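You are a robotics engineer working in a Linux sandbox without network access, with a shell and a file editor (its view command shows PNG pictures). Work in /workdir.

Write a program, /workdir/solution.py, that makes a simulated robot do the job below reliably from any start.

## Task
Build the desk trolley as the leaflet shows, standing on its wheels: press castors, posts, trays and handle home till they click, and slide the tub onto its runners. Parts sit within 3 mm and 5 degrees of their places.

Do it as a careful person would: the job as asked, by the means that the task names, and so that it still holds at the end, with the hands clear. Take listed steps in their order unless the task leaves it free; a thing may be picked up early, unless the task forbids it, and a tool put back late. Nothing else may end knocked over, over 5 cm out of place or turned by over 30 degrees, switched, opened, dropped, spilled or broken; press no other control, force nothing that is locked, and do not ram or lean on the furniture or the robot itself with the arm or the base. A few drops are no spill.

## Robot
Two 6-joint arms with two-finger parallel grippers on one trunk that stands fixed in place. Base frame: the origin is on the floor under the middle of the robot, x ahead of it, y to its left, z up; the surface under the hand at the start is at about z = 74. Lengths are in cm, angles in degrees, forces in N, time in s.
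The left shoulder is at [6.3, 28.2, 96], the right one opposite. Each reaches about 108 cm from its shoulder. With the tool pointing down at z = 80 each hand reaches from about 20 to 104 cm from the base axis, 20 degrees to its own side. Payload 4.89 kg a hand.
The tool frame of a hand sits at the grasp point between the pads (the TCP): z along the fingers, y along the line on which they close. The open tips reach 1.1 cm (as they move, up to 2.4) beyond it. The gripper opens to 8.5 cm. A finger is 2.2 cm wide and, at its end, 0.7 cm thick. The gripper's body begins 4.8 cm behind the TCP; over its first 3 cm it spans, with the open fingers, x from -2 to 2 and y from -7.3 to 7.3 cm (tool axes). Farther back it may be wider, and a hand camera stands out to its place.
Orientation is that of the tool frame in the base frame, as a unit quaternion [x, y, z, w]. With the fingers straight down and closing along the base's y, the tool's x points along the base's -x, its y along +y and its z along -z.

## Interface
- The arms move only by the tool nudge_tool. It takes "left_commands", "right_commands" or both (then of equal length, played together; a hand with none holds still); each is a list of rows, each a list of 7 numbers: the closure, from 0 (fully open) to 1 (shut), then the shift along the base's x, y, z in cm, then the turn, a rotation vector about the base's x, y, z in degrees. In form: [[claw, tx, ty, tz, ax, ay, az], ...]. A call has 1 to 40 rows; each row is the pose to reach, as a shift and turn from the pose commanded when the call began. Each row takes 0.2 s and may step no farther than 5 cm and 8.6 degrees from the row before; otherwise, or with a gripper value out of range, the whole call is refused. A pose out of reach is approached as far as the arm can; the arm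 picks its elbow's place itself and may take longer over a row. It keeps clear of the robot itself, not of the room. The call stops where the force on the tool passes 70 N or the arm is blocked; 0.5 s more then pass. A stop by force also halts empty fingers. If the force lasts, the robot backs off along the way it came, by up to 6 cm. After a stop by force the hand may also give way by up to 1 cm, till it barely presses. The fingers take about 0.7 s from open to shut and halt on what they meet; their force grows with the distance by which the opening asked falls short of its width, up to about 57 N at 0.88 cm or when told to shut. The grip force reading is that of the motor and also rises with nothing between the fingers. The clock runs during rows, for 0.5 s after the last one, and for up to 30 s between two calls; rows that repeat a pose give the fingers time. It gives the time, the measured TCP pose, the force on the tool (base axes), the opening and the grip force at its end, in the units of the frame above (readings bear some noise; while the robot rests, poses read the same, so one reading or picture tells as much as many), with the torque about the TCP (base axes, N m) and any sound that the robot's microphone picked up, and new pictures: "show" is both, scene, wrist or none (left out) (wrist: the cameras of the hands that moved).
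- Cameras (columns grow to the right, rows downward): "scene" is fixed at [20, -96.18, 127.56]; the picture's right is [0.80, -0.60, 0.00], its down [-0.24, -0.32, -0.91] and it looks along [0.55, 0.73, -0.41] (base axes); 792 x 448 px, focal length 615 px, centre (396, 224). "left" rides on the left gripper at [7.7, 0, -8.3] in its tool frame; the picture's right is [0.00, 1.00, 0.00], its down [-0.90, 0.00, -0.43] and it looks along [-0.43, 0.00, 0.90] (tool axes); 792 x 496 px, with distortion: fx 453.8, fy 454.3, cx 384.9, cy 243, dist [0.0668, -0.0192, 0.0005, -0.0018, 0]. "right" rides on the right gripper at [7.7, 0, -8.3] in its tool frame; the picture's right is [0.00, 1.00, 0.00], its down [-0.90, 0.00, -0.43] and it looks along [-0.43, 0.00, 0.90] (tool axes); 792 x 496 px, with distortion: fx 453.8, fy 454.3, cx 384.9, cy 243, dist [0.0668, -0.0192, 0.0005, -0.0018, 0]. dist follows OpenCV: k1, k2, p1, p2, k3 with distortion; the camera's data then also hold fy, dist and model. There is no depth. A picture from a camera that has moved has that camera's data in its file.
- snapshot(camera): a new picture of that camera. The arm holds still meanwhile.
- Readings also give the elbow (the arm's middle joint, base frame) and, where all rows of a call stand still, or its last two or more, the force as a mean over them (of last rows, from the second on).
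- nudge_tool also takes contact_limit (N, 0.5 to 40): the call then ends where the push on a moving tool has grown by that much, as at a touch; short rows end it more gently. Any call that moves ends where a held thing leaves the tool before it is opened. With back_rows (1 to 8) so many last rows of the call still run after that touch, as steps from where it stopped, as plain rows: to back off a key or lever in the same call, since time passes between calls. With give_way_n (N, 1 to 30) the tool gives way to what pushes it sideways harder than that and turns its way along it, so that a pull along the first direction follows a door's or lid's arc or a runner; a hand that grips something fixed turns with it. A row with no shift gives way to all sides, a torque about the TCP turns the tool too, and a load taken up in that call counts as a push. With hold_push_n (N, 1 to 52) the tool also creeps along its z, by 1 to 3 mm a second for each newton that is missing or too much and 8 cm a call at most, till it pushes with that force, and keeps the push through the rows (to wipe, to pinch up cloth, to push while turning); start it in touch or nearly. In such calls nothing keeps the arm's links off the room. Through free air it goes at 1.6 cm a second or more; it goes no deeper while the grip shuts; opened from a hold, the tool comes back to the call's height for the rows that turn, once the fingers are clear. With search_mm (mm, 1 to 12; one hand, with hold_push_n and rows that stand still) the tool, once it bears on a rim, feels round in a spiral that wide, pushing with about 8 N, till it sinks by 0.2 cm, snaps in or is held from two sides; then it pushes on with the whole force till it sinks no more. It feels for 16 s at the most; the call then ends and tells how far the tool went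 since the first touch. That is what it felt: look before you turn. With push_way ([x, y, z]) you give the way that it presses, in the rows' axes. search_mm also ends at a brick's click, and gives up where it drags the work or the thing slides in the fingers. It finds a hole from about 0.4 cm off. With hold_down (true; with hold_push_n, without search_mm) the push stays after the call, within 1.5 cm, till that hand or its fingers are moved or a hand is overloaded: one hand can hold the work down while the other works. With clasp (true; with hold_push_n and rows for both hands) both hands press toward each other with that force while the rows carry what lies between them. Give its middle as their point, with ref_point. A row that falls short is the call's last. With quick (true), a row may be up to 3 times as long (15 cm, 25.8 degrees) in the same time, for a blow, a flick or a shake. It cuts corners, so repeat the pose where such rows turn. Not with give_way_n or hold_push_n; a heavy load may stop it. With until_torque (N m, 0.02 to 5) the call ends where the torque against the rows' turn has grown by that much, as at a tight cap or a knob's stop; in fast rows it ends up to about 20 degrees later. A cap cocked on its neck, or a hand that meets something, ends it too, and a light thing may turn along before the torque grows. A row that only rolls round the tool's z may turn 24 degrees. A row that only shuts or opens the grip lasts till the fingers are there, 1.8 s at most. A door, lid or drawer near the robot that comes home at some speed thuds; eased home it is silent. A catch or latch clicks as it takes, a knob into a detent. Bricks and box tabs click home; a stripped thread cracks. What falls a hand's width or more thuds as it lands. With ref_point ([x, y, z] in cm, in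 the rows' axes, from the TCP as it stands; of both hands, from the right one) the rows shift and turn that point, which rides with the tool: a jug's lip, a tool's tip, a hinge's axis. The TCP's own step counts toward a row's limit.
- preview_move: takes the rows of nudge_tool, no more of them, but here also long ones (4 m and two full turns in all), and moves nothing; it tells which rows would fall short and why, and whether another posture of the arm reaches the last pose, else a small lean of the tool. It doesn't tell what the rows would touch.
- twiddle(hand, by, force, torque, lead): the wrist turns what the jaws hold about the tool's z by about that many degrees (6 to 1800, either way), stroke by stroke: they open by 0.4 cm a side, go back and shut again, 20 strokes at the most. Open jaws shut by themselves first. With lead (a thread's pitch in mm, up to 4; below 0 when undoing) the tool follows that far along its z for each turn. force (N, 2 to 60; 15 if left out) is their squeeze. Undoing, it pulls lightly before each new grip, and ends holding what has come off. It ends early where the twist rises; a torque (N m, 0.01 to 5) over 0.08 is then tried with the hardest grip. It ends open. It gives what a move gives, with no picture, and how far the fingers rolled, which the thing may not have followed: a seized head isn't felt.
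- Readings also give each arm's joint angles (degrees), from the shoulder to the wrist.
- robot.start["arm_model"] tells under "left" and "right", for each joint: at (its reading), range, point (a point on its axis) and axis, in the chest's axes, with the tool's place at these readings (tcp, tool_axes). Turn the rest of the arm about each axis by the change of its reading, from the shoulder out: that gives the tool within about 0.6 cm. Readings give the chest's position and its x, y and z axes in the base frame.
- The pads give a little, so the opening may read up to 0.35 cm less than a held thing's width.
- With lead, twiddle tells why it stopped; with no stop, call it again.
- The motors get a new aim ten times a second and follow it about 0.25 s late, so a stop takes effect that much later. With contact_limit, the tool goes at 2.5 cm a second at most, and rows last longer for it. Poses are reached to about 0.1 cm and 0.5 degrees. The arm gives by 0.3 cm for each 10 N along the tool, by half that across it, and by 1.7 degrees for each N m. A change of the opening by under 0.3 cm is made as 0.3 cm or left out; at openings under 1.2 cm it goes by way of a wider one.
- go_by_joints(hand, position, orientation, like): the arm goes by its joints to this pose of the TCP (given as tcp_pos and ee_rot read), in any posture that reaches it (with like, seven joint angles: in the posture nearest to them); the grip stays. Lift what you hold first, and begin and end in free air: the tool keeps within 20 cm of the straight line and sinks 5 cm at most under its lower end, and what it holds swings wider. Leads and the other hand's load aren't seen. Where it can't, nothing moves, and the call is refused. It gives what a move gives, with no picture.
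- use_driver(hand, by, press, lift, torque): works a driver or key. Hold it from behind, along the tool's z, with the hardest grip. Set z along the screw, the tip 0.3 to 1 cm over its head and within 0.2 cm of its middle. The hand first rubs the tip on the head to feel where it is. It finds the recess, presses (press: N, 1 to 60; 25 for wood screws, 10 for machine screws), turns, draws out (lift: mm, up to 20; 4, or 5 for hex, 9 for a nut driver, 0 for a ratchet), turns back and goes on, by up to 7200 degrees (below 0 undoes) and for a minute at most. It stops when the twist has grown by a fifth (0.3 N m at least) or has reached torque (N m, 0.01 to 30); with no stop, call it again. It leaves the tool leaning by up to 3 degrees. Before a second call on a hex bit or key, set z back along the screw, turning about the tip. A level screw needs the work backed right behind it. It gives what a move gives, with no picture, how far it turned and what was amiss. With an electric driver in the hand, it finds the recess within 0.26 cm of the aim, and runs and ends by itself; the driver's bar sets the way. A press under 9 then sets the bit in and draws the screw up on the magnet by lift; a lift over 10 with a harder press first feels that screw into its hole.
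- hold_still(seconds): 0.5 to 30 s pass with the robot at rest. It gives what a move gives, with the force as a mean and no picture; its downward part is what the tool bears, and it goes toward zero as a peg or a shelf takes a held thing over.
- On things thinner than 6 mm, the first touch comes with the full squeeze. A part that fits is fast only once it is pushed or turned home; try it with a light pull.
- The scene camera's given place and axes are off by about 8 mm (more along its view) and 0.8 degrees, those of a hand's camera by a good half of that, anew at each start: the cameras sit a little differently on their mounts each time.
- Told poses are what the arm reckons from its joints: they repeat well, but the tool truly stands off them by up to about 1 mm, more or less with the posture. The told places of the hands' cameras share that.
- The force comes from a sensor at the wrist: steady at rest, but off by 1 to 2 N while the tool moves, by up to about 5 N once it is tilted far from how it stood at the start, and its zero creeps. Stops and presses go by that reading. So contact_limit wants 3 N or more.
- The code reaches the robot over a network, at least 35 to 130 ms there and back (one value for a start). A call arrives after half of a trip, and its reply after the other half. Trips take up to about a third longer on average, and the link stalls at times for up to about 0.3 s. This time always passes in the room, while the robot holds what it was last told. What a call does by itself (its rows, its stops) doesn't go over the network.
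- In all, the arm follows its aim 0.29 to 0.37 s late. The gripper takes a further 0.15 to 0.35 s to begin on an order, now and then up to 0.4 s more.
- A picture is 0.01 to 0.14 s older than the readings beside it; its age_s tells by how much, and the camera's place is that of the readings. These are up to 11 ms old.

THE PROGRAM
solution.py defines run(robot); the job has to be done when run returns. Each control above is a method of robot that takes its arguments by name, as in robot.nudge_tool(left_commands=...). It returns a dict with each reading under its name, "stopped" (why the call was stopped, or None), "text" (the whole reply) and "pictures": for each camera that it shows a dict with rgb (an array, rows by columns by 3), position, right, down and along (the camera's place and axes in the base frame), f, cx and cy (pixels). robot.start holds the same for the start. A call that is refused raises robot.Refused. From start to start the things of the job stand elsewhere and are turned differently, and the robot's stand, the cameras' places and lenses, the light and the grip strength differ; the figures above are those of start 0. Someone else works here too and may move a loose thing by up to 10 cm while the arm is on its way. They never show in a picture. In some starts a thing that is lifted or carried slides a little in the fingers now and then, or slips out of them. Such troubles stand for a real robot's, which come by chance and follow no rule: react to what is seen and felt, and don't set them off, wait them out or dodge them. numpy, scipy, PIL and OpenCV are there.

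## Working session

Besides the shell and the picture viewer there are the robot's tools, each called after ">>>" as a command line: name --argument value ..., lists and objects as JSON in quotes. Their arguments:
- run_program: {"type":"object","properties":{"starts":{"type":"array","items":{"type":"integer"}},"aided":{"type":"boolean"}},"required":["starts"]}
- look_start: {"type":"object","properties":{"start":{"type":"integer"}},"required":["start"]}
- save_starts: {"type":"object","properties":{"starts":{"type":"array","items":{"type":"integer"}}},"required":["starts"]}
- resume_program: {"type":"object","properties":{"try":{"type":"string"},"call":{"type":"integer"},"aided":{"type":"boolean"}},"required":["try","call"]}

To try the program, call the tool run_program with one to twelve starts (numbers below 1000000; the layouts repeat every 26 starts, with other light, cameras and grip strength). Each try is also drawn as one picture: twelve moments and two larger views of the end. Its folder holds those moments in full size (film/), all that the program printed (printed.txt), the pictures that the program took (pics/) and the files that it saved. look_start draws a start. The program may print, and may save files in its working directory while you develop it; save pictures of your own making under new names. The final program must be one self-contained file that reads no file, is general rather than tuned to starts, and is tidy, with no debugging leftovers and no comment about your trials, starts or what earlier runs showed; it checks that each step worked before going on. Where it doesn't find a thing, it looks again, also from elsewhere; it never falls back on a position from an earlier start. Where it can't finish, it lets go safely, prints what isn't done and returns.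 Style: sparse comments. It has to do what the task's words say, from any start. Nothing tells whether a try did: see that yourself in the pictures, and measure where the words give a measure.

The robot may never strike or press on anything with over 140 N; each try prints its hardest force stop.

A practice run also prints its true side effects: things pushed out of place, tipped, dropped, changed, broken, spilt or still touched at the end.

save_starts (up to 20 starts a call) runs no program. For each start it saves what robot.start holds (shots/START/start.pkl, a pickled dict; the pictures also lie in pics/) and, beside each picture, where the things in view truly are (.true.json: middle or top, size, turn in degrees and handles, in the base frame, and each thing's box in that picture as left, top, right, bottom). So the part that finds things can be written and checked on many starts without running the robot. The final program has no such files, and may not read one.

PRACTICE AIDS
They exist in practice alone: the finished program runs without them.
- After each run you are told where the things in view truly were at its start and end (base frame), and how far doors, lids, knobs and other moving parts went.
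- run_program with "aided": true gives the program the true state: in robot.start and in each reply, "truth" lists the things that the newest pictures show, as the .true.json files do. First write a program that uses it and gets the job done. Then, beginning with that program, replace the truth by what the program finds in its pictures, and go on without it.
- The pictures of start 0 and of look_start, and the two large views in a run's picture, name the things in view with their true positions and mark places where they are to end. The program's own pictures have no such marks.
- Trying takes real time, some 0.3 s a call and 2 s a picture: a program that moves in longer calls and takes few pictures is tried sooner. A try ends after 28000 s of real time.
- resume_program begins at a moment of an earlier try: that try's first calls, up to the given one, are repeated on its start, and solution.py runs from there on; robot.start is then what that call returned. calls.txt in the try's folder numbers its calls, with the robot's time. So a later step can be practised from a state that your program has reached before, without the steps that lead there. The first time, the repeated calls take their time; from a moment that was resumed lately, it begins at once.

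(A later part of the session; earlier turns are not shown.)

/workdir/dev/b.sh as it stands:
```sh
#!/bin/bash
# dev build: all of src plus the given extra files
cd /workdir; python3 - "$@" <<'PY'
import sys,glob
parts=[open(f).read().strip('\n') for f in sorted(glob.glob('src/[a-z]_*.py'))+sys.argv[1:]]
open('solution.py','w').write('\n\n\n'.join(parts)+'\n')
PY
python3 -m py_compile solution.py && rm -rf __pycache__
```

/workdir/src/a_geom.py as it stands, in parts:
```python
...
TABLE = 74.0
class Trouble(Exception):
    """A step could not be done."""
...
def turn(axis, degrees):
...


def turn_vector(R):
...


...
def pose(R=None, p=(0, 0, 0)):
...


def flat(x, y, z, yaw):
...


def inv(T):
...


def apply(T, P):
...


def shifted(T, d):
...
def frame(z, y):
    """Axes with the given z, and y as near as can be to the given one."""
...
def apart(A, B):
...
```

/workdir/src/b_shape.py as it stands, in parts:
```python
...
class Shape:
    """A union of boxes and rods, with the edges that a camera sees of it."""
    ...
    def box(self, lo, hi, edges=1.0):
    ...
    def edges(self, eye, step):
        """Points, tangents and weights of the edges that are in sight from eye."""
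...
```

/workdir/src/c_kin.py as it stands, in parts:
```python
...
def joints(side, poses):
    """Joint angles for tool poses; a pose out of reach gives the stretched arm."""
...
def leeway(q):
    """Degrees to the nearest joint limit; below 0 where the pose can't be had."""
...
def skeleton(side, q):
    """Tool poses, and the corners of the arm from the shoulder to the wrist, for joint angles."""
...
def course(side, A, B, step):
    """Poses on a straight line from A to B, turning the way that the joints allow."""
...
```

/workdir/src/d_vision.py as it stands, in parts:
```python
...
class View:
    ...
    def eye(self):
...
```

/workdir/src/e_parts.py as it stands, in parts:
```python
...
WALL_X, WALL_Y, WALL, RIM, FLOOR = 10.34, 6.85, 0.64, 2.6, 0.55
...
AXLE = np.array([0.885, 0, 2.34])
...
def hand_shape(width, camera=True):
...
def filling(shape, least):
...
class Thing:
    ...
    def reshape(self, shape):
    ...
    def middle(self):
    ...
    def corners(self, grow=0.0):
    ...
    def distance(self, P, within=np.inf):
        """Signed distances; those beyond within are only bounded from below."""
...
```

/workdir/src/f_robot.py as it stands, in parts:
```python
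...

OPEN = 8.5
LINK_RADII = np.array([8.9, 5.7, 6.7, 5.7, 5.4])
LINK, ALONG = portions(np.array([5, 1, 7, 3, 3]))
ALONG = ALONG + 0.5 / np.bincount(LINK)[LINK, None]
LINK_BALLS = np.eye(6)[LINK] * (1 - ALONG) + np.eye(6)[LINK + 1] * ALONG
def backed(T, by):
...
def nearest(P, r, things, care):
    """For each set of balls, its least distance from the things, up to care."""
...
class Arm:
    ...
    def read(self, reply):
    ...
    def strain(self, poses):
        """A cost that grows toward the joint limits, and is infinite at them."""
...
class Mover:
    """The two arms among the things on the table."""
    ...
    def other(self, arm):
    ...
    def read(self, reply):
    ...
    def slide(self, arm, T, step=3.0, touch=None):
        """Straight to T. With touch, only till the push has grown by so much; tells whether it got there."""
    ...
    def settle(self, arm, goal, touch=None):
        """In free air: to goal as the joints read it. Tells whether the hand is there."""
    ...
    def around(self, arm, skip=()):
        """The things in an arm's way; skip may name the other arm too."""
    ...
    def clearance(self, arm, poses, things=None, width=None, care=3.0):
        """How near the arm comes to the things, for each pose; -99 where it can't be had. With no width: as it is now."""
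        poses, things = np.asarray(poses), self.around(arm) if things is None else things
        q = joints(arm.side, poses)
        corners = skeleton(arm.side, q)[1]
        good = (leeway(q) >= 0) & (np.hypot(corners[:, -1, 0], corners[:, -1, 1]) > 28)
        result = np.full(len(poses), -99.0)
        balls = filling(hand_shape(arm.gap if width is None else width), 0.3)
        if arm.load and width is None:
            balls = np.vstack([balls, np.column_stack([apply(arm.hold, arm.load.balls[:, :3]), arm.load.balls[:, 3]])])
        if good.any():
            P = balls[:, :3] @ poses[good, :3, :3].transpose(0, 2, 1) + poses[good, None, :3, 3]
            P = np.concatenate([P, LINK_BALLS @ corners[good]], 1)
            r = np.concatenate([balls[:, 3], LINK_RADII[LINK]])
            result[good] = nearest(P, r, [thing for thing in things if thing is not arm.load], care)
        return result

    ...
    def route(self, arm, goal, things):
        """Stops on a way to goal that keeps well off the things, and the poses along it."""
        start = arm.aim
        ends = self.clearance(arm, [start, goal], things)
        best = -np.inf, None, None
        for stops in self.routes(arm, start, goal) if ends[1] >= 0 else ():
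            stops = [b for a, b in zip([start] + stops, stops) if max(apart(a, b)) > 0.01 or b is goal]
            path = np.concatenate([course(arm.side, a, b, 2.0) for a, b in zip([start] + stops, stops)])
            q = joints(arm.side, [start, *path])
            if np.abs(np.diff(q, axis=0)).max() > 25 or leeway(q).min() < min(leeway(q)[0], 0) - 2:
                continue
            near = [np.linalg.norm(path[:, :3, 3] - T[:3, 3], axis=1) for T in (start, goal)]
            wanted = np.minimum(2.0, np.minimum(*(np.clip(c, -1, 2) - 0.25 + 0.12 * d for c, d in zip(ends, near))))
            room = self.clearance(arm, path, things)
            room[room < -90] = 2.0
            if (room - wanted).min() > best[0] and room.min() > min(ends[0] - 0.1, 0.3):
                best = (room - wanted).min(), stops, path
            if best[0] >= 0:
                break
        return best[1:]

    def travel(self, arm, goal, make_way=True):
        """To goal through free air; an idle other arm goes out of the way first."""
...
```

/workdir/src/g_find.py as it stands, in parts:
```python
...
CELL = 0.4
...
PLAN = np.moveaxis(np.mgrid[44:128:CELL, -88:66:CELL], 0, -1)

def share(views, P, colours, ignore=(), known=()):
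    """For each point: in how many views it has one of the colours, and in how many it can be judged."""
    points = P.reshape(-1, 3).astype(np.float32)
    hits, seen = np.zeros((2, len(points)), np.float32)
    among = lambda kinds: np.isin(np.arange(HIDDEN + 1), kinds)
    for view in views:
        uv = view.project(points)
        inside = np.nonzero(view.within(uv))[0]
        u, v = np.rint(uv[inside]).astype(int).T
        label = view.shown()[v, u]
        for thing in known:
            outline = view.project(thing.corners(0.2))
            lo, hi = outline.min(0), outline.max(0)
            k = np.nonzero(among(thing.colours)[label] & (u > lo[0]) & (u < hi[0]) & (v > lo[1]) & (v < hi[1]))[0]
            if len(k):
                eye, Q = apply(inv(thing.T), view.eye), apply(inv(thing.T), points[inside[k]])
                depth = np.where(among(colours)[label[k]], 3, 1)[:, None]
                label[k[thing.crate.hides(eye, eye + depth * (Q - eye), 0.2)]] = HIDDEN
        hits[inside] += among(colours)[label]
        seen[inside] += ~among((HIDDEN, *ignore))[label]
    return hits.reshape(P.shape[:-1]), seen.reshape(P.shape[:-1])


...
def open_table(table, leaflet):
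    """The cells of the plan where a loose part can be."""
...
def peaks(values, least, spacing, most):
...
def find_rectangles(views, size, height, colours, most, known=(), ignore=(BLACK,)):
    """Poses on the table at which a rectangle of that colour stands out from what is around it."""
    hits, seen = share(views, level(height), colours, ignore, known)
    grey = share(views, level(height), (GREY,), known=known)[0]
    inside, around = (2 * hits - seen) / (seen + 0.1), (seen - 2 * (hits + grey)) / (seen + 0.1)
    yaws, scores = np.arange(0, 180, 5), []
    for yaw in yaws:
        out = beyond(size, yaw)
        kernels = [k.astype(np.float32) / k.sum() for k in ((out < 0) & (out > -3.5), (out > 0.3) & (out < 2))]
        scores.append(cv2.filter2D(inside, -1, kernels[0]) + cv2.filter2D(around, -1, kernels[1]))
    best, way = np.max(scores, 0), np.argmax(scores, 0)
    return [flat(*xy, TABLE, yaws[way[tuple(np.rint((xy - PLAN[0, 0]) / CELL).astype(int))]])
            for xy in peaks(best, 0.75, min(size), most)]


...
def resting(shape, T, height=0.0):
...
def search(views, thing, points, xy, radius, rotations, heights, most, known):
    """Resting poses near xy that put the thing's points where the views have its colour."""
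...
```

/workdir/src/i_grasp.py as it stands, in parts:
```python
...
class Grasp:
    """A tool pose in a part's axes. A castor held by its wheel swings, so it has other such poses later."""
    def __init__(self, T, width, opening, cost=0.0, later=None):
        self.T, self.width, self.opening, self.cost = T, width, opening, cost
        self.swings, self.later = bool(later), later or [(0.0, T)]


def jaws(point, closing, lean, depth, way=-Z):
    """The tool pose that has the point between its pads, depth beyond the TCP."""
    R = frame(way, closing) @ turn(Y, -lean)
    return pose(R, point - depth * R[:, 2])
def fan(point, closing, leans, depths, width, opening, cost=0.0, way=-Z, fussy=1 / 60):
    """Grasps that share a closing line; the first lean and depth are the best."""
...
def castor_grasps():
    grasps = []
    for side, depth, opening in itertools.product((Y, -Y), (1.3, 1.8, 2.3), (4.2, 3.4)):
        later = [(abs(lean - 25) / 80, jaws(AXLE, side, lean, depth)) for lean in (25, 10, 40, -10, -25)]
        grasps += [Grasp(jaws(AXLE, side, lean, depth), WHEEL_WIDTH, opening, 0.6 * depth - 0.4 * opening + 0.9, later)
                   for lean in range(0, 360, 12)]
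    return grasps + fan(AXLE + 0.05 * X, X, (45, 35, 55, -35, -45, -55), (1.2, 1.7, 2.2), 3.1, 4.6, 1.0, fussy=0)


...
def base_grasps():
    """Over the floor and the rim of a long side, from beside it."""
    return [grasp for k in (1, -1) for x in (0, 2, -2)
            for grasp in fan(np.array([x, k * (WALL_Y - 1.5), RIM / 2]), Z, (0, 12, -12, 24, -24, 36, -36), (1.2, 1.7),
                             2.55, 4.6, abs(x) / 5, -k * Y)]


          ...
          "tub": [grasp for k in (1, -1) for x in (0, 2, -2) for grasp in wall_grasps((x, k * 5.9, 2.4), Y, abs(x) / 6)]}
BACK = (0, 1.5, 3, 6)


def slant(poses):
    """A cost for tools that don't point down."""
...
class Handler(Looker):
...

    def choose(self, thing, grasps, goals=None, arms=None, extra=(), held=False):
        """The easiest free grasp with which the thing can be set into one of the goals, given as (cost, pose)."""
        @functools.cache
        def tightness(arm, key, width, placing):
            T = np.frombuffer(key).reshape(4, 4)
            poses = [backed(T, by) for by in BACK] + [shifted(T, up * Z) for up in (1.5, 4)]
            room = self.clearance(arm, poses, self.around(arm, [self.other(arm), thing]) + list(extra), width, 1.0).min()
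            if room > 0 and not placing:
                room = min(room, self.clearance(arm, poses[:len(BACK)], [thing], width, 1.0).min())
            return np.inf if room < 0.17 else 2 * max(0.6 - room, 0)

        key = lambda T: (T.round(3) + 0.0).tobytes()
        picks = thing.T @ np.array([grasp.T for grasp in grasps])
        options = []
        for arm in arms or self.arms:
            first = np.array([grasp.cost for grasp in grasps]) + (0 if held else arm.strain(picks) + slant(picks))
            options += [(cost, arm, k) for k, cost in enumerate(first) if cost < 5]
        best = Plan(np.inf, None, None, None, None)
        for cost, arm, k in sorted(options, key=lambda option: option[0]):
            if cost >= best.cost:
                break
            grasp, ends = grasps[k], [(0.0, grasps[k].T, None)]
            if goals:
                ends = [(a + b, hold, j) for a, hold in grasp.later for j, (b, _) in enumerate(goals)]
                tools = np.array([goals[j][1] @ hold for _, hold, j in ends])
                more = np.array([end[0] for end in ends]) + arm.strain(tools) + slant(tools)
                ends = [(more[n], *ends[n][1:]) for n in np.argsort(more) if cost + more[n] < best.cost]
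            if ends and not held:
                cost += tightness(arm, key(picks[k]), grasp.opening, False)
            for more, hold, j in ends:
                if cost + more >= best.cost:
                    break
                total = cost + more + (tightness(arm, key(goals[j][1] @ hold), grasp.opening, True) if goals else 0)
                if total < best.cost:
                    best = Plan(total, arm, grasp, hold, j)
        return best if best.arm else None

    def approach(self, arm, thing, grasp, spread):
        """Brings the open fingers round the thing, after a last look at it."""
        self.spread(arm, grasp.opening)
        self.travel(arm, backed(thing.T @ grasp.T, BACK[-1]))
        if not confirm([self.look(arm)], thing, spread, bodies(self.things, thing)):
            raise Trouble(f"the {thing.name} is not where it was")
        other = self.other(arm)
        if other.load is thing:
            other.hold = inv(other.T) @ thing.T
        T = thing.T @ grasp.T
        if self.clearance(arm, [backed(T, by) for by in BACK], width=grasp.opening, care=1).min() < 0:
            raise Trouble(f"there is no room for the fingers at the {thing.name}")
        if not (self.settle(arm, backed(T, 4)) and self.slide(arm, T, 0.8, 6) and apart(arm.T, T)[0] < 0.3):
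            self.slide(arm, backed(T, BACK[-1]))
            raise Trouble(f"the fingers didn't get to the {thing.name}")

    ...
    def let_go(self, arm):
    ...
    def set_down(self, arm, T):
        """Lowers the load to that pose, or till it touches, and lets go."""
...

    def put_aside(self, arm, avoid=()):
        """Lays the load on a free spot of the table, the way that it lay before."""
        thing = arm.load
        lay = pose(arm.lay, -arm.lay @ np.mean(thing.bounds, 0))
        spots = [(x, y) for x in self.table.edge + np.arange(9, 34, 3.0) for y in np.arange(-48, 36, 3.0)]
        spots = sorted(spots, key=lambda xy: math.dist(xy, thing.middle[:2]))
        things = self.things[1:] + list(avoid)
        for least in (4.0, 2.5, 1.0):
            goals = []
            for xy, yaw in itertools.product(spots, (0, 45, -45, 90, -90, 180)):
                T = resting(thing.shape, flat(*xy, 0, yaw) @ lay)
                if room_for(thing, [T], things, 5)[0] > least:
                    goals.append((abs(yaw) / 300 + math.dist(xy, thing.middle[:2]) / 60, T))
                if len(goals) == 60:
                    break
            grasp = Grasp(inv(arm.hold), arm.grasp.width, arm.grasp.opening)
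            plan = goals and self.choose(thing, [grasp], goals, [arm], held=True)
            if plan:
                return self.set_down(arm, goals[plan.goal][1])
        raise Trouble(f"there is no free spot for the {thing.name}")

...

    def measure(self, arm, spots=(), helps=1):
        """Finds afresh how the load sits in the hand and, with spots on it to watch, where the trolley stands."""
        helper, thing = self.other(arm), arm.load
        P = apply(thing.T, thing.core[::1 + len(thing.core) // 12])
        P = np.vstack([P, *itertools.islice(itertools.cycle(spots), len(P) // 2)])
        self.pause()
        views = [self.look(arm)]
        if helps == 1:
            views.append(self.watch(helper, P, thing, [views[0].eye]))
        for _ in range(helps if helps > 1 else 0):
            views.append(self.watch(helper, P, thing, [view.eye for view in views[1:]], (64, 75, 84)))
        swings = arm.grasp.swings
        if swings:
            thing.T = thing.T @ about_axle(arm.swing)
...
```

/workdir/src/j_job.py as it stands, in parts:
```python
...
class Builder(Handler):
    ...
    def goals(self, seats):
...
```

View /workdir/tmp/b.png

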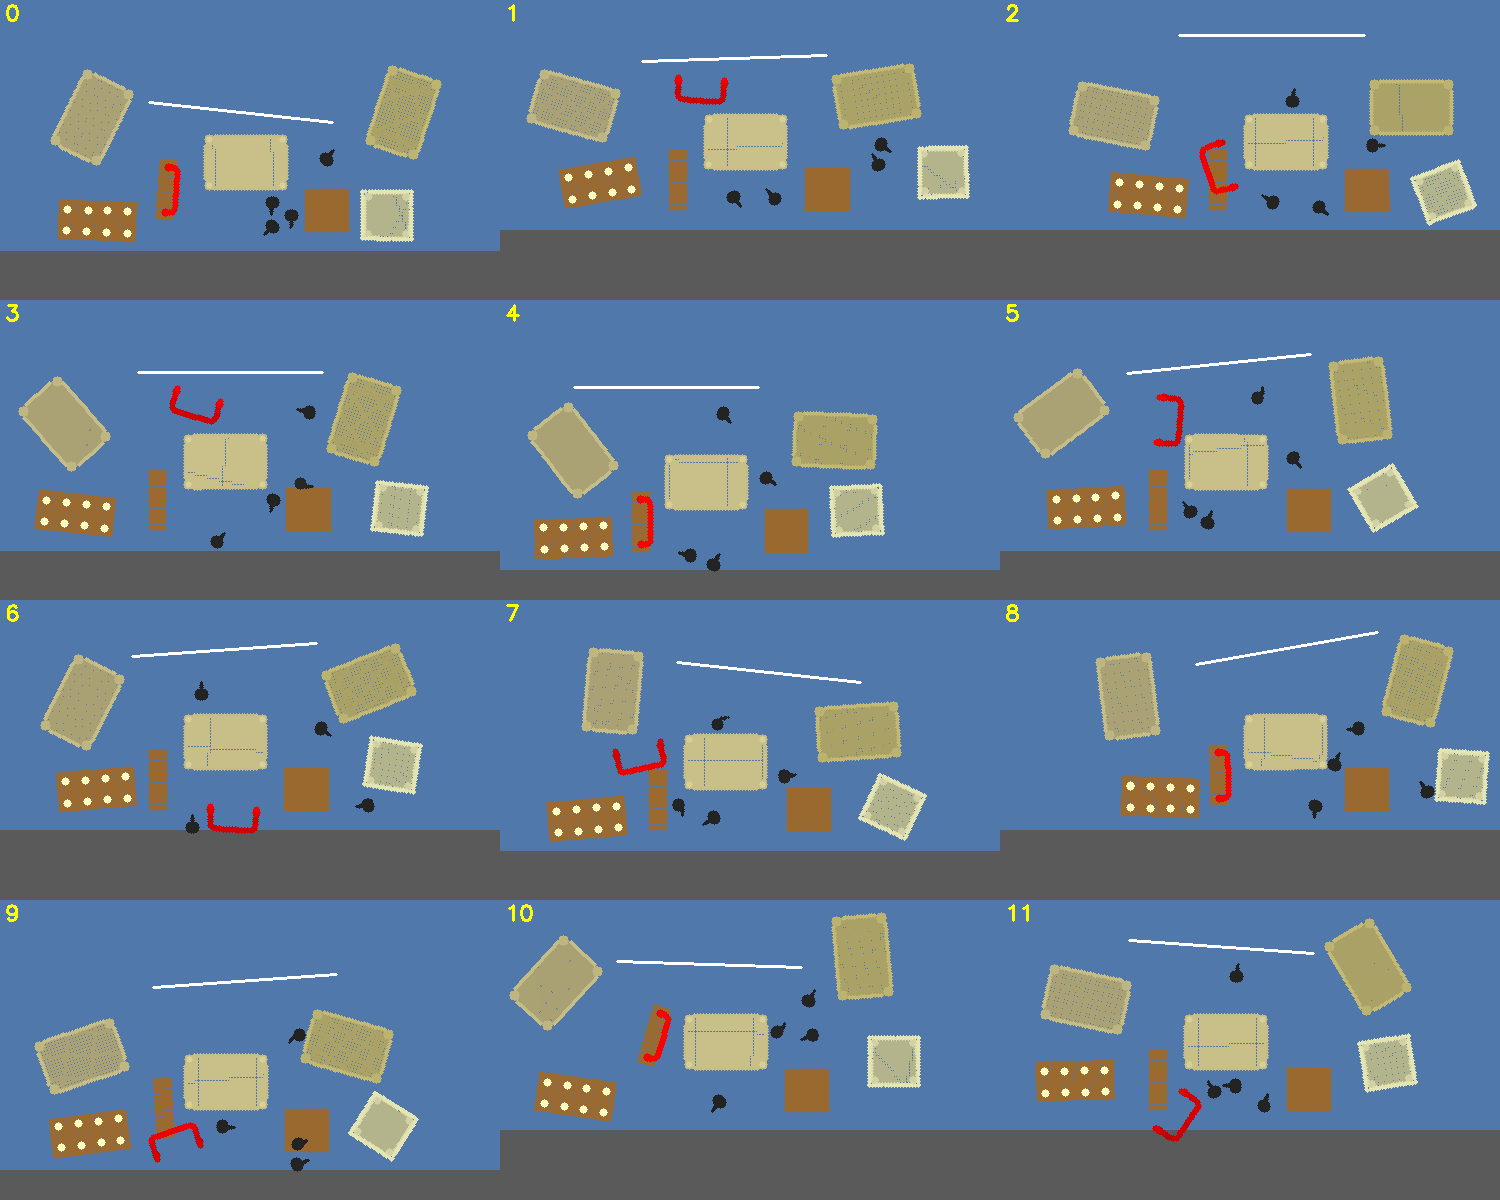

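View /workdir/tmp/a.png

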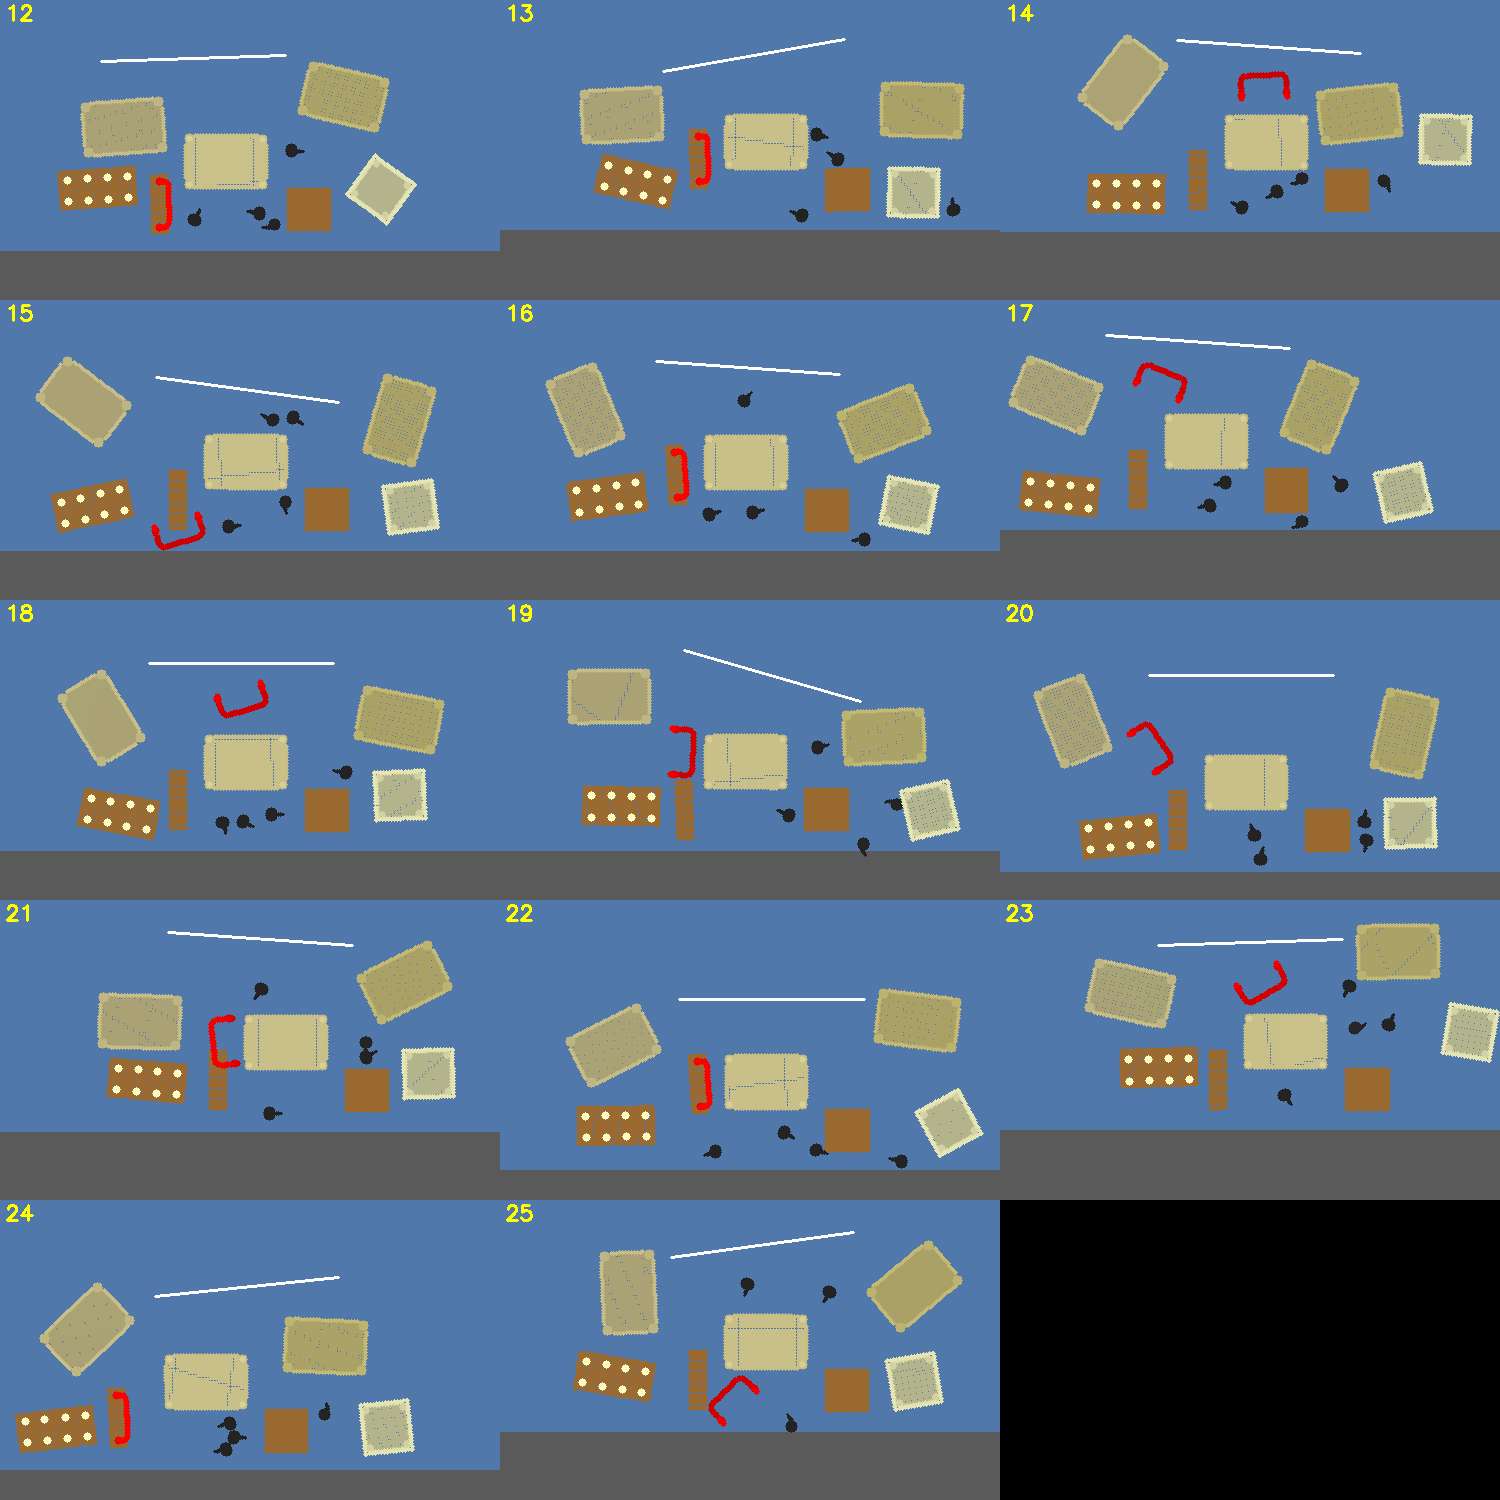

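```bash
cd /workdir && cat > dev/e30.py <<'E'
def run(robot):
    m=Mover(robot); arm=m.left
    out=open('out.txt','w')
    for y in (-1.5,8,-11.5):
      for h in (0,12,-12):
        for side in (1,-1):
          for x in (54,51,48,45,42,39):
            T=pose(frame(turn(Z,h)@X,side*Z),(x,y,75.3)); q=joints(1,[T]); w=skeleton(1,q)[1][0]
            if leeway(q)[0]<-3: continue
            hi=shifted(T,(58-x,0,22)); 
            path=[*course(1,arm.T,hi,8)[::3],hi,shifted(T,(58-x,0,0)),T]
            rows=[[0,*(P[:3,3]-arm.T[:3,3]),*turn_vector(P[:3,:3]@arm.T[:3,:3].T)] for P in path]
            try: t=robot.preview_move(left_commands=rows)['text']
            except Exception as e: t=str(e)
            print(y,h,side,x,'lee %.0f'%leeway(q)[0],'w',w[-1].round(0),w[-2].round(0),w[-3].round(0),len(rows),t[:260].replace('\n','|'),file=out)
E
dev/b.sh dev/e30.py
```

```text
(no output)
```

>>> run_program --starts '[4]'

```text
start 4: the program ran to its end; ended at 3 s after 70 calls; force stops 0; side effects: none; picture: runs/046_start4/film.png
truly, at the start (base frame, cm): desk trolley base middle [76.5, -1.5, 75.3], turned -90.0 degrees; small hanging tub middle [69.4, -39.2, 75.8], turned 93.0 degrees; small castor middle [58.8, 4.9, 74.7], turned -106.0 degrees; small castor middle [76.0, -18.6, 74.7], turned 54.0 degrees; small castor middle [91.6, -7.5, 74.7], turned 40.0 degrees; small castor middle [58.3, -4.7, 74.7], turned 152.0 degrees; short post middle [59.6, 39.0, 79.5], turned -87.0 degrees; short post middle [59.8, 34.0, 79.5], turned -87.0 degrees; short post middle [60.1, 29.0, 79.5], turned -87.0 degrees; short post middle [60.3, 24.0, 79.5], turned -87.0 degrees; desk trolley shelf middle [84.4, 31.8, 75.3], turned 38.0 degrees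; desk trolley top middle [86.9, -33.7, 75.8], turned -92.0 degrees; small push handle middle [66.5, 13.5, 78.3], turned -90.0 degrees; short post middle [65.0, 39.2, 79.5], turned -87.0 degrees; short post middle [65.2, 34.2, 79.5], turned -87.0 degrees; short post middle [65.5, 29.2, 79.5], turned -87.0 degrees
truly, at the end (base frame, cm): desk trolley base middle [76.5, -1.5, 75.3], turned -90.0 degrees; small hanging tub middle [69.4, -39.2, 75.8], turned 93.0 degrees; small castor middle [58.8, 4.9, 74.7], turned -106.0 degrees; small castor middle [76.0, -18.6, 74.7], turned 54.0 degrees; small castor middle [91.6, -7.5, 74.7], turned 40.0 degrees; small castor middle [58.3, -4.7, 74.7], turned 152.0 degrees; short post middle [59.6, 39.0, 79.5], turned -87.0 degrees; short post middle [59.8, 34.0, 79.5], turned -87.0 degrees; short post middle [60.1, 29.0, 79.5], turned -87.0 degrees; short post middle [60.3, 24.0, 79.5], turned -87.0 degrees; desk trolley shelf middle [84.4, 31.8, 75.3], turned 38.0 degrees; desk trolley top middle [86.9, -33.7, 75.8], turned -92.0 degrees; small push handle middle [66.5, 13.5, 78.3], turned -90.0 degrees; short post middle [65.0, 39.2, 79.5], turned -87.0 degrees; short post middle [65.2, 34.2, 79.5], turned -87.0 degrees; short post middle [65.5, 29.2, 79.5], turned -87.0 degrees
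```

```bash
cd /workdir && cut -c1-230 runs/046_start4/out.txt | awk 'NR%1==0' | grep -- ' -1 ' | head -40; echo; tail -1 runs/046_start4/out.txt
```

```text
-1.5 0 -1 54 lee 8 w [30. -2. 75.] [30. -2. 65.] [39.  8. 65.] 13 every row is in reach
-1.5 0 -1 51 lee 6 w [27. -2. 75.] [27. -2. 65.] [37.  7. 65.] 13 every row is in reach
-1.5 0 -1 48 lee 4 w [24. -1. 75.] [24. -1. 65.] [34.  7. 65.] 13 every row is in reach
-1.5 0 -1 45 lee 2 w [21. -2. 75.] [21. -2. 65.] [32.  6. 65.] 13 left hand would fall short: row 13 (row 13: the arm would meet the robot's body; short by 1.4 cm and 0.0 degrees; no clear posture reaches the last pose from here; 
-1.5 0 -1 42 lee 1 w [18. -2. 75.] [18. -2. 65.] [29.  6. 65.] 13 left hand would fall short: row 13 (row 13: the arm would meet the robot's body; short by 4.4 cm and 0.0 degrees; no clear posture reaches the last pose from here; 
-1.5 0 -1 39 lee -0 w [15. -1. 75.] [15. -2. 65.] [27.  5. 65.] 13 left hand would fall short: row 13 (row 13: the arm would meet the robot's body; short by 7.4 cm and 0.0 degrees; no clear posture reaches the last pose from here;
-1.5 12 -1 54 lee 14 w [30. -7. 75.] [30. -7. 65.] [40.  2. 65.] 13 every row is in reach
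-1.5 12 -1 51 lee 11 w [27. -7. 75.] [27. -7. 65.] [38.  2. 65.] 13 every row is in reach
-1.5 12 -1 48 lee 9 w [24. -7. 75.] [24. -7. 65.] [35.  1. 65.] 13 left hand would fall short: row 13 (row 13: the arm would meet the robot's body; short by 3.0 cm and 0.0 degrees; no clear posture reaches the last pose from here;
-1.5 12 -1 45 lee 6 w [21. -7. 75.] [21. -7. 65.] [33.  1. 65.] 13 left hand would fall short: row 13 (row 13: the arm would meet the robot's body; short by 6.0 cm and 0.0 degrees; no clear posture reaches the last pose from here)
-1.5 12 -1 42 lee 3 w [18. -7. 75.] [18. -7. 65.] [30.  0. 65.] 13 left hand would fall short: row 13 (row 13: the arm would meet the robot's body; short by 9.0 cm and 0.0 degrees; no clear posture reaches the last pose from here;
-1.5 12 -1 39 lee -0 w [15. -7. 75.] [15. -7. 65.] [27. -1. 65.] 13 left hand would fall short: row 13 (row 13: the arm would meet the robot's body; short by 12.0 cm and 0.0 degrees; no clear posture reaches the last pose from her
-1.5 -12 1 51 lee -1 w [27.  4. 75.] [27.  4. 65.] [37. 13. 65.] 12 every row is in reach
-1.5 -12 -1 54 lee 2 w [30.  4. 75.] [30.  4. 65.] [39. 14. 65.] 12 every row is in reach
-1.5 -12 -1 51 lee -1 w [27.  4. 75.] [27.  4. 65.] [37. 13. 65.] 12 every row is in reach
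-1.5 -12 -1 48 lee -3 w [24.  4. 75.] [24.  4. 65.] [34. 13. 65.] 12 every row is in reach
8 12 -1 54 lee 2 w [30.  3. 75.] [30.  3. 65.] [39. 13. 65.] 13 every row is in reach
8 12 -1 51 lee 0 w [27.  3. 75.] [27.  3. 65.] [37. 13. 65.] 13 every row is in reach
8 12 -1 48 lee -2 w [24.  3. 75.] [24.  3. 65.] [34. 12. 65.] 13 every row is in reach
-11.5 0 -1 54 lee 21 w [ 30. -12.  75.] [ 30. -12.  65.] [40. -3. 65.] 13 every row is in reach
-11.5 0 -1 51 lee 20 w [ 27. -12.  75.] [ 27. -12.  65.] [38. -4. 65.] 13 every row is in reach
-11.5 0 -1 48 lee 17 w [ 24. -12.  75.] [ 24. -12.  65.] [35. -4. 65.] 13 every row is in reach
-11.5 0 -1 45 lee 14 w [ 21. -12.  75.] [ 21. -12.  65.] [32. -5. 65.] 13 left hand would fall short: row 13 (row 13: the arm would meet the robot's body; short by 1.4 cm and 0.0 degrees; no clear posture reaches the last pose fro
-11.5 0 -1 42 lee 12 w [ 18. -12.  75.] [ 18. -12.  65.] [30. -6. 65.] 13 left hand would fall short: row 13 (row 13: the arm would meet the robot's body; short by 4.4 cm and 0.0 degrees; no clear posture reaches the last pose fro
-11.5 0 -1 39 lee 9 w [ 15. -12.  75.] [ 15. -12.  65.] [27. -6. 65.] 13 left hand would fall short: row 13 (row 13: the arm would meet the robot's body; short by 7.4 cm and 0.0 degrees; no clear posture reaches the last pose from
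-11.5 12 -1 54 lee 8 w [ 30. -17.  75.] [ 30. -17.  65.] [41. -9. 65.] 13 left hand would fall short: row 13 (row 13: the arm would meet the robot's body; short by 2.0 cm and 0.0 degrees; no clear posture reaches the last pose fro
-11.5 12 -1 51 lee 5 w [ 27. -17.  75.] [ 27. -17.  65.] [39. -9. 65.] 13 left hand would fall short: row 13 (row 13: the arm would meet the robot's body; short by 5.0 cm and 0.0 degrees; no clear posture reaches the last pose fro
-11.5 12 -1 48 lee 3 w [ 24. -17.  75.] [ 24. -17.  65.] [ 36. -10.  65.] 13 left hand would fall short: row 13 (row 13: the arm would meet the robot's body; short by 8.0 cm and 0.0 degrees; no clear posture reaches the last pose 
-11.5 12 -1 45 lee 0 w [ 21. -17.  75.] [ 21. -17.  65.] [ 33. -10.  65.] 13 left hand would fall short: row 13 (row 13: the arm would meet the robot's body; short by 11.0 cm and 0.0 degrees; no clear posture reaches the last pose
-11.5 12 -1 42 lee -2 w [ 18. -17.  75.] [ 18. -17.  65.] [ 30. -11.  65.] 13 left hand would fall short: row 13 (row 13: the arm would meet the robot's body; short by 14.0 cm and 0.0 degrees; no clear posture reaches the last pos
-11.5 -12 -1 54 lee 15 w [30. -6. 75.] [30. -6. 65.] [40.  2. 65.] 13 every row is in reach
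-11.5 -12 -1 51 lee 13 w [27. -6. 75.] [27. -6. 65.] [38.  2. 65.] 13 every row is in reach
-11.5 -12 -1 48 lee 11 w [24. -6. 75.] [24. -6. 65.] [35.  1. 65.] 13 every row is in reach
-11.5 -12 -1 45 lee 10 w [21. -6. 75.] [21. -6. 65.] [33.  1. 65.] 13 left hand would fall short: row 13 (row 13: the arm would meet the robot's body; short by 1.1 cm and 0.0 degrees; no clear posture reaches the last pose from he
-11.5 -12 -1 42 lee 8 w [18. -6. 75.] [18. -6. 65.] [30.  0. 65.] 13 left hand would fall short: row 13 (row 13: the arm would meet the robot's body; short by 4.1 cm and 0.0 degrees; no clear posture reaches the last pose from her
-11.5 -12 -1 39 lee 7 w [15. -6. 75.] [15. -6. 65.] [27. -0. 65.] 13 left hand would fall short: row 13 (row 13: the arm would meet the robot's body; short by 7.1 cm and 0.0 degrees; no clear posture reaches the last pose from her

-11.5 -12 -1 39 lee 7 w [15. -6. 75.] [15. -6. 65.] [27. -0. 65.] 13 left hand would fall short: row 13 (row 13: the arm would meet the robot's body; short by 7.1 cm and 0.0 degrees; no clear posture reaches the last pose from here)
```

```bash
cd /workdir/tmp && cat > k1.py <<'E'
from pv import *
import re
rows=[]
for l in open('../runs/046_start4/out.txt'):
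    y,h,side,x=map(float,l.split()[:4]); m=re.search(r'short by (\S+) cm',l)
    if m and "robot's body" in l and 'row 13 (' in l or m and "robot's body" in l: rows.append((y,h,side,x+float(m.group(1))))
for y,h,side,x in sorted(set((a,b,c,round(d,1)) for a,b,c,d in rows)):
    T=pose(frame(turn(Z,h)@X,side*Z),(x,y,75.3)); c=skeleton(1,joints(1,[T]))[1]; P=(LINK_BALLS@c)[0]
    out=[]
    for half in (14,17,20,23):
        d=Shape().box((-17,-half,0),(17,half,110)).distance(P)-LINK_RADII[LINK]; k=5+d[5:].argmin(); out.append('%.1f@%d'%(d[k],LINK[k]))
    print(y,h,side,x,c[0,2:].round(0).tolist(),out)
E
python3 k1.py
```

```text
-11.5 -12.0 -1.0 46.1 [[29.0, 7.0, 104.0], [34.0, 1.0, 65.0], [22.0, -6.0, 65.0], [22.0, -6.0, 75.0]] ['-0.3@3', '-0.3@3', '-0.3@3', '-0.3@3']
-11.5 -12.0 1.0 46.1 [[29.0, 7.0, 104.0], [34.0, 1.0, 65.0], [22.0, -6.0, 65.0], [22.0, -6.0, 75.0]] ['-0.3@3', '-0.3@3', '-0.3@3', '-0.3@3']
-11.5 0.0 -1.0 46.4 [[27.0, 6.0, 103.0], [34.0, -5.0, 65.0], [22.0, -11.0, 65.0], [22.0, -11.0, 75.0]] ['-0.5@3', '-0.5@3', '-0.5@3', '-0.5@3']
-11.5 0.0 1.0 46.4 [[27.0, 6.0, 103.0], [34.0, -5.0, 65.0], [22.0, -11.0, 65.0], [22.0, -11.0, 75.0]] ['-0.5@3', '-0.5@3', '-0.5@3', '-0.5@3']
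-11.5 12.0 -1.0 56.0 [[31.0, 8.0, 99.0], [43.0, -9.0, 65.0], [32.0, -17.0, 65.0], [32.0, -17.0, 75.0]] ['8.4@1', '8.4@1', '8.4@1', '8.4@1']
-11.5 12.0 1.0 55.8 [[31.0, 8.0, 99.0], [43.0, -9.0, 65.0], [32.0, -17.0, 65.0], [32.0, -17.0, 75.0]] ['8.3@1', '8.3@1', '8.3@1', '8.3@1']
-11.5 12.0 1.0 55.9 [[31.0, 8.0, 99.0], [43.0, -9.0, 65.0], [32.0, -17.0, 65.0], [32.0, -17.0, 75.0]] ['8.3@1', '8.3@1', '8.3@1', '8.3@1']
-1.5 0.0 -1.0 46.4 [[31.0, 9.0, 104.0], [33.0, 7.0, 65.0], [22.0, -2.0, 65.0], [22.0, -2.0, 75.0]] ['-0.5@3', '-0.5@3', '-0.5@3', '-0.5@3']
-1.5 0.0 1.0 46.4 [[31.0, 9.0, 104.0], [33.0, 7.0, 65.0], [22.0, -2.0, 65.0], [22.0, -2.0, 75.0]] ['-0.5@3', '-0.5@3', '-0.5@3', '-0.5@3']
-1.5 12.0 -1.0 51.0 [[32.0, 9.0, 103.0], [38.0, 2.0, 65.0], [27.0, -7.0, 65.0], [27.0, -7.0, 75.0]] ['4.6@3', '4.6@3', '4.6@3', '4.6@3']
-1.5 12.0 1.0 50.8 [[32.0, 9.0, 103.0], [38.0, 2.0, 65.0], [27.0, -7.0, 65.0], [27.0, -7.0, 75.0]] ['4.4@3', '4.4@3', '4.4@3', '4.4@3']
-1.5 12.0 1.0 50.9 [[32.0, 9.0, 103.0], [38.0, 2.0, 65.0], [27.0, -7.0, 65.0], [27.0, -7.0, 75.0]] ['4.5@3', '4.5@3', '4.5@3', '4.5@3']
```

```bash
cd /workdir/tmp && cat >> k1.py <<'E'
print()
for y,h,x in ((-11.5,12,56),(-1.5,12,51),(-11.5,0,46.4),(-1.5,0,46.4),(-11.5,0,54)):
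    T=pose(frame(turn(Z,h)@X,-Z),(x,y,75.3)); q=joints(1,[T]); c=skeleton(1,q)[1][0]
    A=c[2]+np.linspace(0,1,40)[:,None]*(c[3]-c[2]); s=np.arange(0,24.2,3); B=c[5]+s[:,None]*T[:3,2]
    print(q.round(0),np.linalg.norm(A[:,None]-B,axis=2).min(0).round(1))
E
python3 k1.py | tail -5
```

```text
[[ 54.  86.  62. 239. 156.  90.]] [14.4 12.4 10.8  9.8  9.7 10.5 11.9 13.8 16.1]
[[ 52.  80.  86. 256. 154.  90.]] [13.6 11.3  9.5  8.3  8.   8.9 10.5 12.7 15.1]
[[ 59.  81.  81. 252. 149.  90.]] [13.8 11.8 10.2  9.4  9.5 10.4 12.1 14.1 16.5]
[[ 53.  79.  97. 266. 143.  90.]] [13.4 11.3  9.7  8.8  8.8  9.9 11.6 13.8 16.2]
[[ 53.  82.  75. 248. 143.  90.]] [13.9 12.3 11.2 10.8 11.2 12.3 13.9 15.9 18.1]
```

```bash
cd /workdir/tmp && cat >> k1.py <<'E'
print()
for y,h,x in ((-11.5,12,56),(-1.5,12,51),(-11.5,0,46.4),(-1.5,0,46.4),(-11.5,0,54),(-1.5,12,54)):
    T=pose(frame(turn(Z,h)@X,-Z),(x,y,75.3)); q=joints(1,[T]); c=skeleton(1,q)[1]
    L=(LINK_BALLS@c)[0][LINK==2]
    print(y,h,x,[round(float((hand_shape(w).distance(apply(inv(T),L))).min()),1) for w in (8.5,4.6)],[round(float(hand_shape(w).distance(apply(inv(T),L))[-1]),1) for w in (8.5,4.6)])
E
python3 k1.py | tail -6
```

```text
-11.5 12 56 [4.6, 4.6] [6.4, 6.9]
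-1.5 12 51 [3.3, 3.3] [6.8, 7.2]
-11.5 0 46.4 [4.5, 4.5] [7.7, 7.9]
-1.5 0 46.4 [3.9, 3.9] [8.9, 8.9]
-11.5 0 54 [6.1, 6.1] [8.9, 8.9]
-1.5 12 54 [4.0, 4.0] [7.3, 7.6]
```

```bash
cd /workdir
python3 - <<'E'
import re
def sub(f,a,b,n=1):
    s=open(f).read(); assert s.count(a)>=1,(f,a); open(f,'w').write(s.replace(a,b) if n==0 else s.replace(a,b,n))
f='src/f_robot.py'
sub(f,'''        good = (leeway(q) >= 0) & (np.hypot(corners[:, -1, 0], corners[:, -1, 1]) > 28)
''','''        good = (leeway(q) >= 0) & ((corners[:, -1, 0] > TRUNK[0]) | (np.abs(corners[:, -1, 1]) > TRUNK[1]))
''')
sub(f,'''            P = np.concatenate([P, LINK_BALLS @ corners[good]], 1)
            r = np.concatenate([balls[:, 3], LINK_RADII[LINK]])
            result[good] = nearest(P, r, [thing for thing in things if thing is not arm.load], care)
''','''            folded = (np.linalg.norm(P - corners[good, None, 3], axis=2) - balls[:, 3]).min(1) < FOREARM_END
            P = np.concatenate([P, LINK_BALLS @ corners[good]], 1)
            r = np.concatenate([balls[:, 3], LINK_RADII[LINK]])
            result[good] = np.where(folded, -99, nearest(P, r, [thing for thing in things if thing is not arm.load], care))
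''')
sub(f,'''OPEN = 8.5
''','''OPEN = 8.5
TRUNK, FOREARM_END = (22.8, 30), 7.0
''')
sub(f,'''            near = [np.linalg.norm(path''','''            if arm.load and path[:, 0, 3].min() < min(start[0, 3], goal[0, 3], self.table.edge + 8) - 1:
                continue
            near = [np.linalg.norm(path''')
f='src/i_grasp.py'
sub(f,'''        self.swings, self.later = bool(later), later or [(0.0, T)]
''','''        self.swings, self.later = bool(later), later or [(0.0, T)]
        self.back = 6.0

    def run_up(self, T):
        return [backed(T, share * self.back) for share in (0, 0.25, 0.5, 1)]
''')
sub(f,'''    return grasps + fan(AXLE + 0.05 * X, X, (45, 35, 55, -35, -45, -55), (1.2, 1.7, 2.2), 3.1, 4.6, 1.0, fussy=0)
''','''    leans = [side * lean for lean in range(35, 126, 10) for side in (1, -1)]
    return grasps + fan(AXLE + 0.05 * X, X, leans, (1.2, 1.7, 2.2), 3.1, 4.6, 1.0, fussy=0)
''')
sub(f,'''    return [grasp for k in (1, -1) for x in (0, 2, -2)
            for grasp in fan(np.array([x, k * (WALL_Y - 1.5), RIM / 2]), Z, (0, 12, -12, 24, -24, 36, -36), (1.2, 1.7),
                             2.55, 4.6, abs(x) / 5, -k * Y)]
''','''    grasps = [grasp for k in (1, -1) for x in (0, 2, -2)
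              for grasp in fan(np.array([x, k * (WALL_Y - 1.5), RIM / 2]), Z, (0, 6, -6, 12, -12, 24, -24), (1.2, 1.7),
                               2.55, 4.6, abs(x) / 5, -k * Y)]
    for grasp in grasps:
        grasp.back = 3.6
    return grasps
''')
sub(f,'''BACK = (0, 1.5, 3, 6)
''','')
sub(f,'''    def choose(self, thing, grasps, goals=None, arms=None, extra=(), held=False):
        """The easiest free grasp with which the thing can be set into one of the goals, given as (cost, pose)."""
        @functools.cache
        def tightness(arm, key, width, placing):
            T = np.frombuffer(key).reshape(4, 4)
            poses = [backed(T, by) for by in BACK] + [shifted(T, up * Z) for up in (1.5, 4)]
            room = self.clearance(arm, poses, self.around(arm, [self.other(arm), thing]) + list(extra), width, 1.0).min()
            if room > 0 and not placing:
                room = min(room, self.clearance(arm, poses[:len(BACK)], [thing], width, 1.0).min())
            return np.inf if room < 0.17 else 2 * max(0.6 - room, 0)

        key = lambda T: (T.round(3) + 0.0).tobytes()
''','''    def choose(self, thing, grasps, goals=None, arms=None, extra=(), skip=(), held=False):
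        """The easiest free grasp with which the thing can be set into one of the goals, given as (cost, pose)."""
        known = {}

        def tightness(arm, grasp, T, placing):
            key = arm, grasp.opening, placing, (T.round(3) + 0.0).tobytes()
            if key not in known:
                things = self.around(arm, [self.other(arm), thing, *(() if placing else skip)]) + list(extra)
                poses = grasp.run_up(T)
                room = self.clearance(arm, poses[:1], things, grasp.opening, 1.0)[0]
                if room > 0:
                    room = self.clearance(arm, poses + [shifted(T, up * Z) for up in (1.5, 4)], things, grasp.opening, 1.0).min()
                if room > 0 and not placing:
                    room = min(room, self.clearance(arm, poses, [thing], grasp.opening, 1.0).min())
                known[key] = np.inf if room < 0.17 else 2 * max(0.6 - room, 0)
            return known[key]

''')
sub(f,"cost += tightness(arm, key(picks[k]), grasp.opening, False)","cost += tightness(arm, grasp, picks[k], False)")
sub(f,"(tightness(arm, key(goals[j][1] @ hold), grasp.opening, True) if goals else 0)","(tightness(arm, grasp, goals[j][1] @ hold, True) if goals else 0)")
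sub(f,"self.travel(arm, backed(thing.T @ grasp.T, BACK[-1]))","self.travel(arm, backed(thing.T @ grasp.T, grasp.back))")
sub(f,"self.clearance(arm, [backed(T, by) for by in BACK], width","self.clearance(arm, grasp.run_up(T), width")
sub(f,"self.settle(arm, backed(T, 4))","self.settle(arm, backed(T, min(4, grasp.back)))")
sub(f,"self.slide(arm, backed(T, BACK[-1]))","self.slide(arm, backed(T, grasp.back))")
s=open(f).read()
a=s.index("    def put_aside("); b=s.index("    def measure(")
s=s[:a]+'''    def elbow_room(self, things):
        """For each cell of the plan: how far it is from the things and from the table's edges."""
        free = (open_table(self.table, self.leaflet) & (PLAN[..., 0] > self.table.edge + 2)).astype(np.uint8)
        for thing in things:
            cv2.fillConvexPoly(free, cv2.convexHull(cells(thing.corners())[:, ::-1].copy()), 0)
        return CELL * cv2.distanceTransform(free, cv2.DIST_L2, 5)

    def put_aside(self, arm, avoid=(), serves=None):
        """Lays the load on a free spot of the table, the way that it lay before."""
        thing = arm.load
        room = self.elbow_room([other for other in self.things[2:] if other is not thing] + list(avoid))
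        spots = PLAN[::4, ::4][room[::4, ::4] > 2]
        poses, costs = [], []
        for yaw in range(-150, 181, 30):
            R = turn(Z, yaw) @ arm.lay
            T = np.tile(resting(thing.shape, pose(R, -R @ np.mean(thing.bounds, 0))), (len(spots), 1, 1))
            balls = filling(thing.shape, 0.8)
            under = apply(T[0], balls[:, :3])[:, :2] + spots[:, None]
            gap = (room[tuple(np.moveaxis(cells(under), 2, 0))] - balls[:, 3]).min(1)
            T[:, :2, 3] += spots
            tools = T @ inv(arm.hold)
            cost = arm.strain(tools) + slant(tools) + np.linalg.norm(spots - thing.middle[:2], axis=1) / 40 + abs(yaw) / 300
            poses += list(T[gap > 0.8])
            costs += list((cost + np.maximum(4.5 - gap, 0) ** 2 / 5)[gap > 0.8])
        grasp = Grasp(inv(arm.hold), arm.grasp.width, arm.grasp.opening)
        tried = []
        for k in np.argsort(costs)[:np.isfinite(costs).sum()]:
            T = poses[k]
            if len(tried) < 60 and all(far > 6 or bent > 20 for far, bent in (apart(T, other) for other in tried)):
                tried.append(T)
                if self.choose(thing, [grasp], [(0.0, T)], [arm], held=True) and (not serves or serves(T)):
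                    return self.set_down(arm, T)
        raise Trouble(f"there is no free spot for the {thing.name}")

    def hand_over(self, giver, grasps, goals):
        """Passes the load to the other hand, in a grasp that serves one of the goals."""
        taker, thing = self.other(giver), giver.load
        giving, balls = Thing("hand", hand_shape(3.4), inv(giver.hold)), filling(hand_shape(3.4), 0.3)
        fits = lambda grasp: min((giving.distance(apply(T, balls[:, :3]), 3) - balls[:, 3]).min() for T in grasp.run_up(grasp.T))
        plans = [self.choose(thing, [grasp], goals, [taker], held=True) for grasp in grasps if fits(grasp) > 1]
        places = np.tile(np.eye(4), (20000, 1, 1))
        places[:, :3, :3] = Rotation.random(len(places), self.random).as_matrix()
        places[:, :3, 3] = self.random.uniform((self.table.edge + 10, -45, 84), (self.table.edge + 22, 30, 112), (len(places), 3))
        gives = places @ inv(giver.hold)
        first = giver.strain(gives) + slant(gives) + (places[:, 2, 3] - TABLE) / 20
        places, gives, first = (k[first < 4] for k in (places, gives, first))
        options = []
        for plan in filter(None, plans):
            takes = places @ plan.grasp.T
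            cost = first + plan.cost + taker.strain(takes) + slant(takes)
            options += [(cost[k], k, plan) for k in np.argsort(cost)[:150] if np.isfinite(cost[k])]
        rest = self.around(giver, [taker, thing])
        for _, k, plan in sorted(options, key=lambda option: option[0])[:1500]:
            give, take = giver.grasp.run_up(gives[k]), plan.grasp.run_up(places[k] @ plan.grasp.T)
            if (self.clearance(giver, give, rest).min() > 2.5 and self.clearance(taker, take, rest, 3.4).min() > 2.5
                    and self.clearance(taker, take, giver.things(give[0], 3.4), 3.4).min() > 0.8
                    and self.clearance(giver, give, taker.things(take[0], 3.4), 3.4).min() > 0.8):
                break
        else:
            raise Trouble(f"there is no room to pass the {thing.name} on")
        self.travel(giver, gives[k])
        self.measure(giver)
        self.take(taker, thing, plan.grasp)
        taker.lay = giver.lay
        self.let_go(giver)
        return plan

'''+s[b:]
open(f,'w').write(s)
f='src/g_find.py'
sub(f,'''def share(views''','''def cells(P):
    return np.clip(np.rint((P[..., :2] - PLAN[0, 0]) / CELL), 0, np.array(PLAN.shape[:2]) - 1).astype(np.int32)


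def share(views''')
sub(f,'''    return [flat(*xy, TABLE, yaws[way[tuple(np.rint((xy - PLAN[0, 0]) / CELL).astype(int))]])
            for xy in peaks(best, 0.75, min(size), most)]''','''    return [flat(*xy, TABLE, yaws[way[tuple(cells(xy))]]) for xy in peaks(best, 0.75, min(size), most)]''')
E
grep -n "BACK" src/*.py
```

```text
(no output)
```

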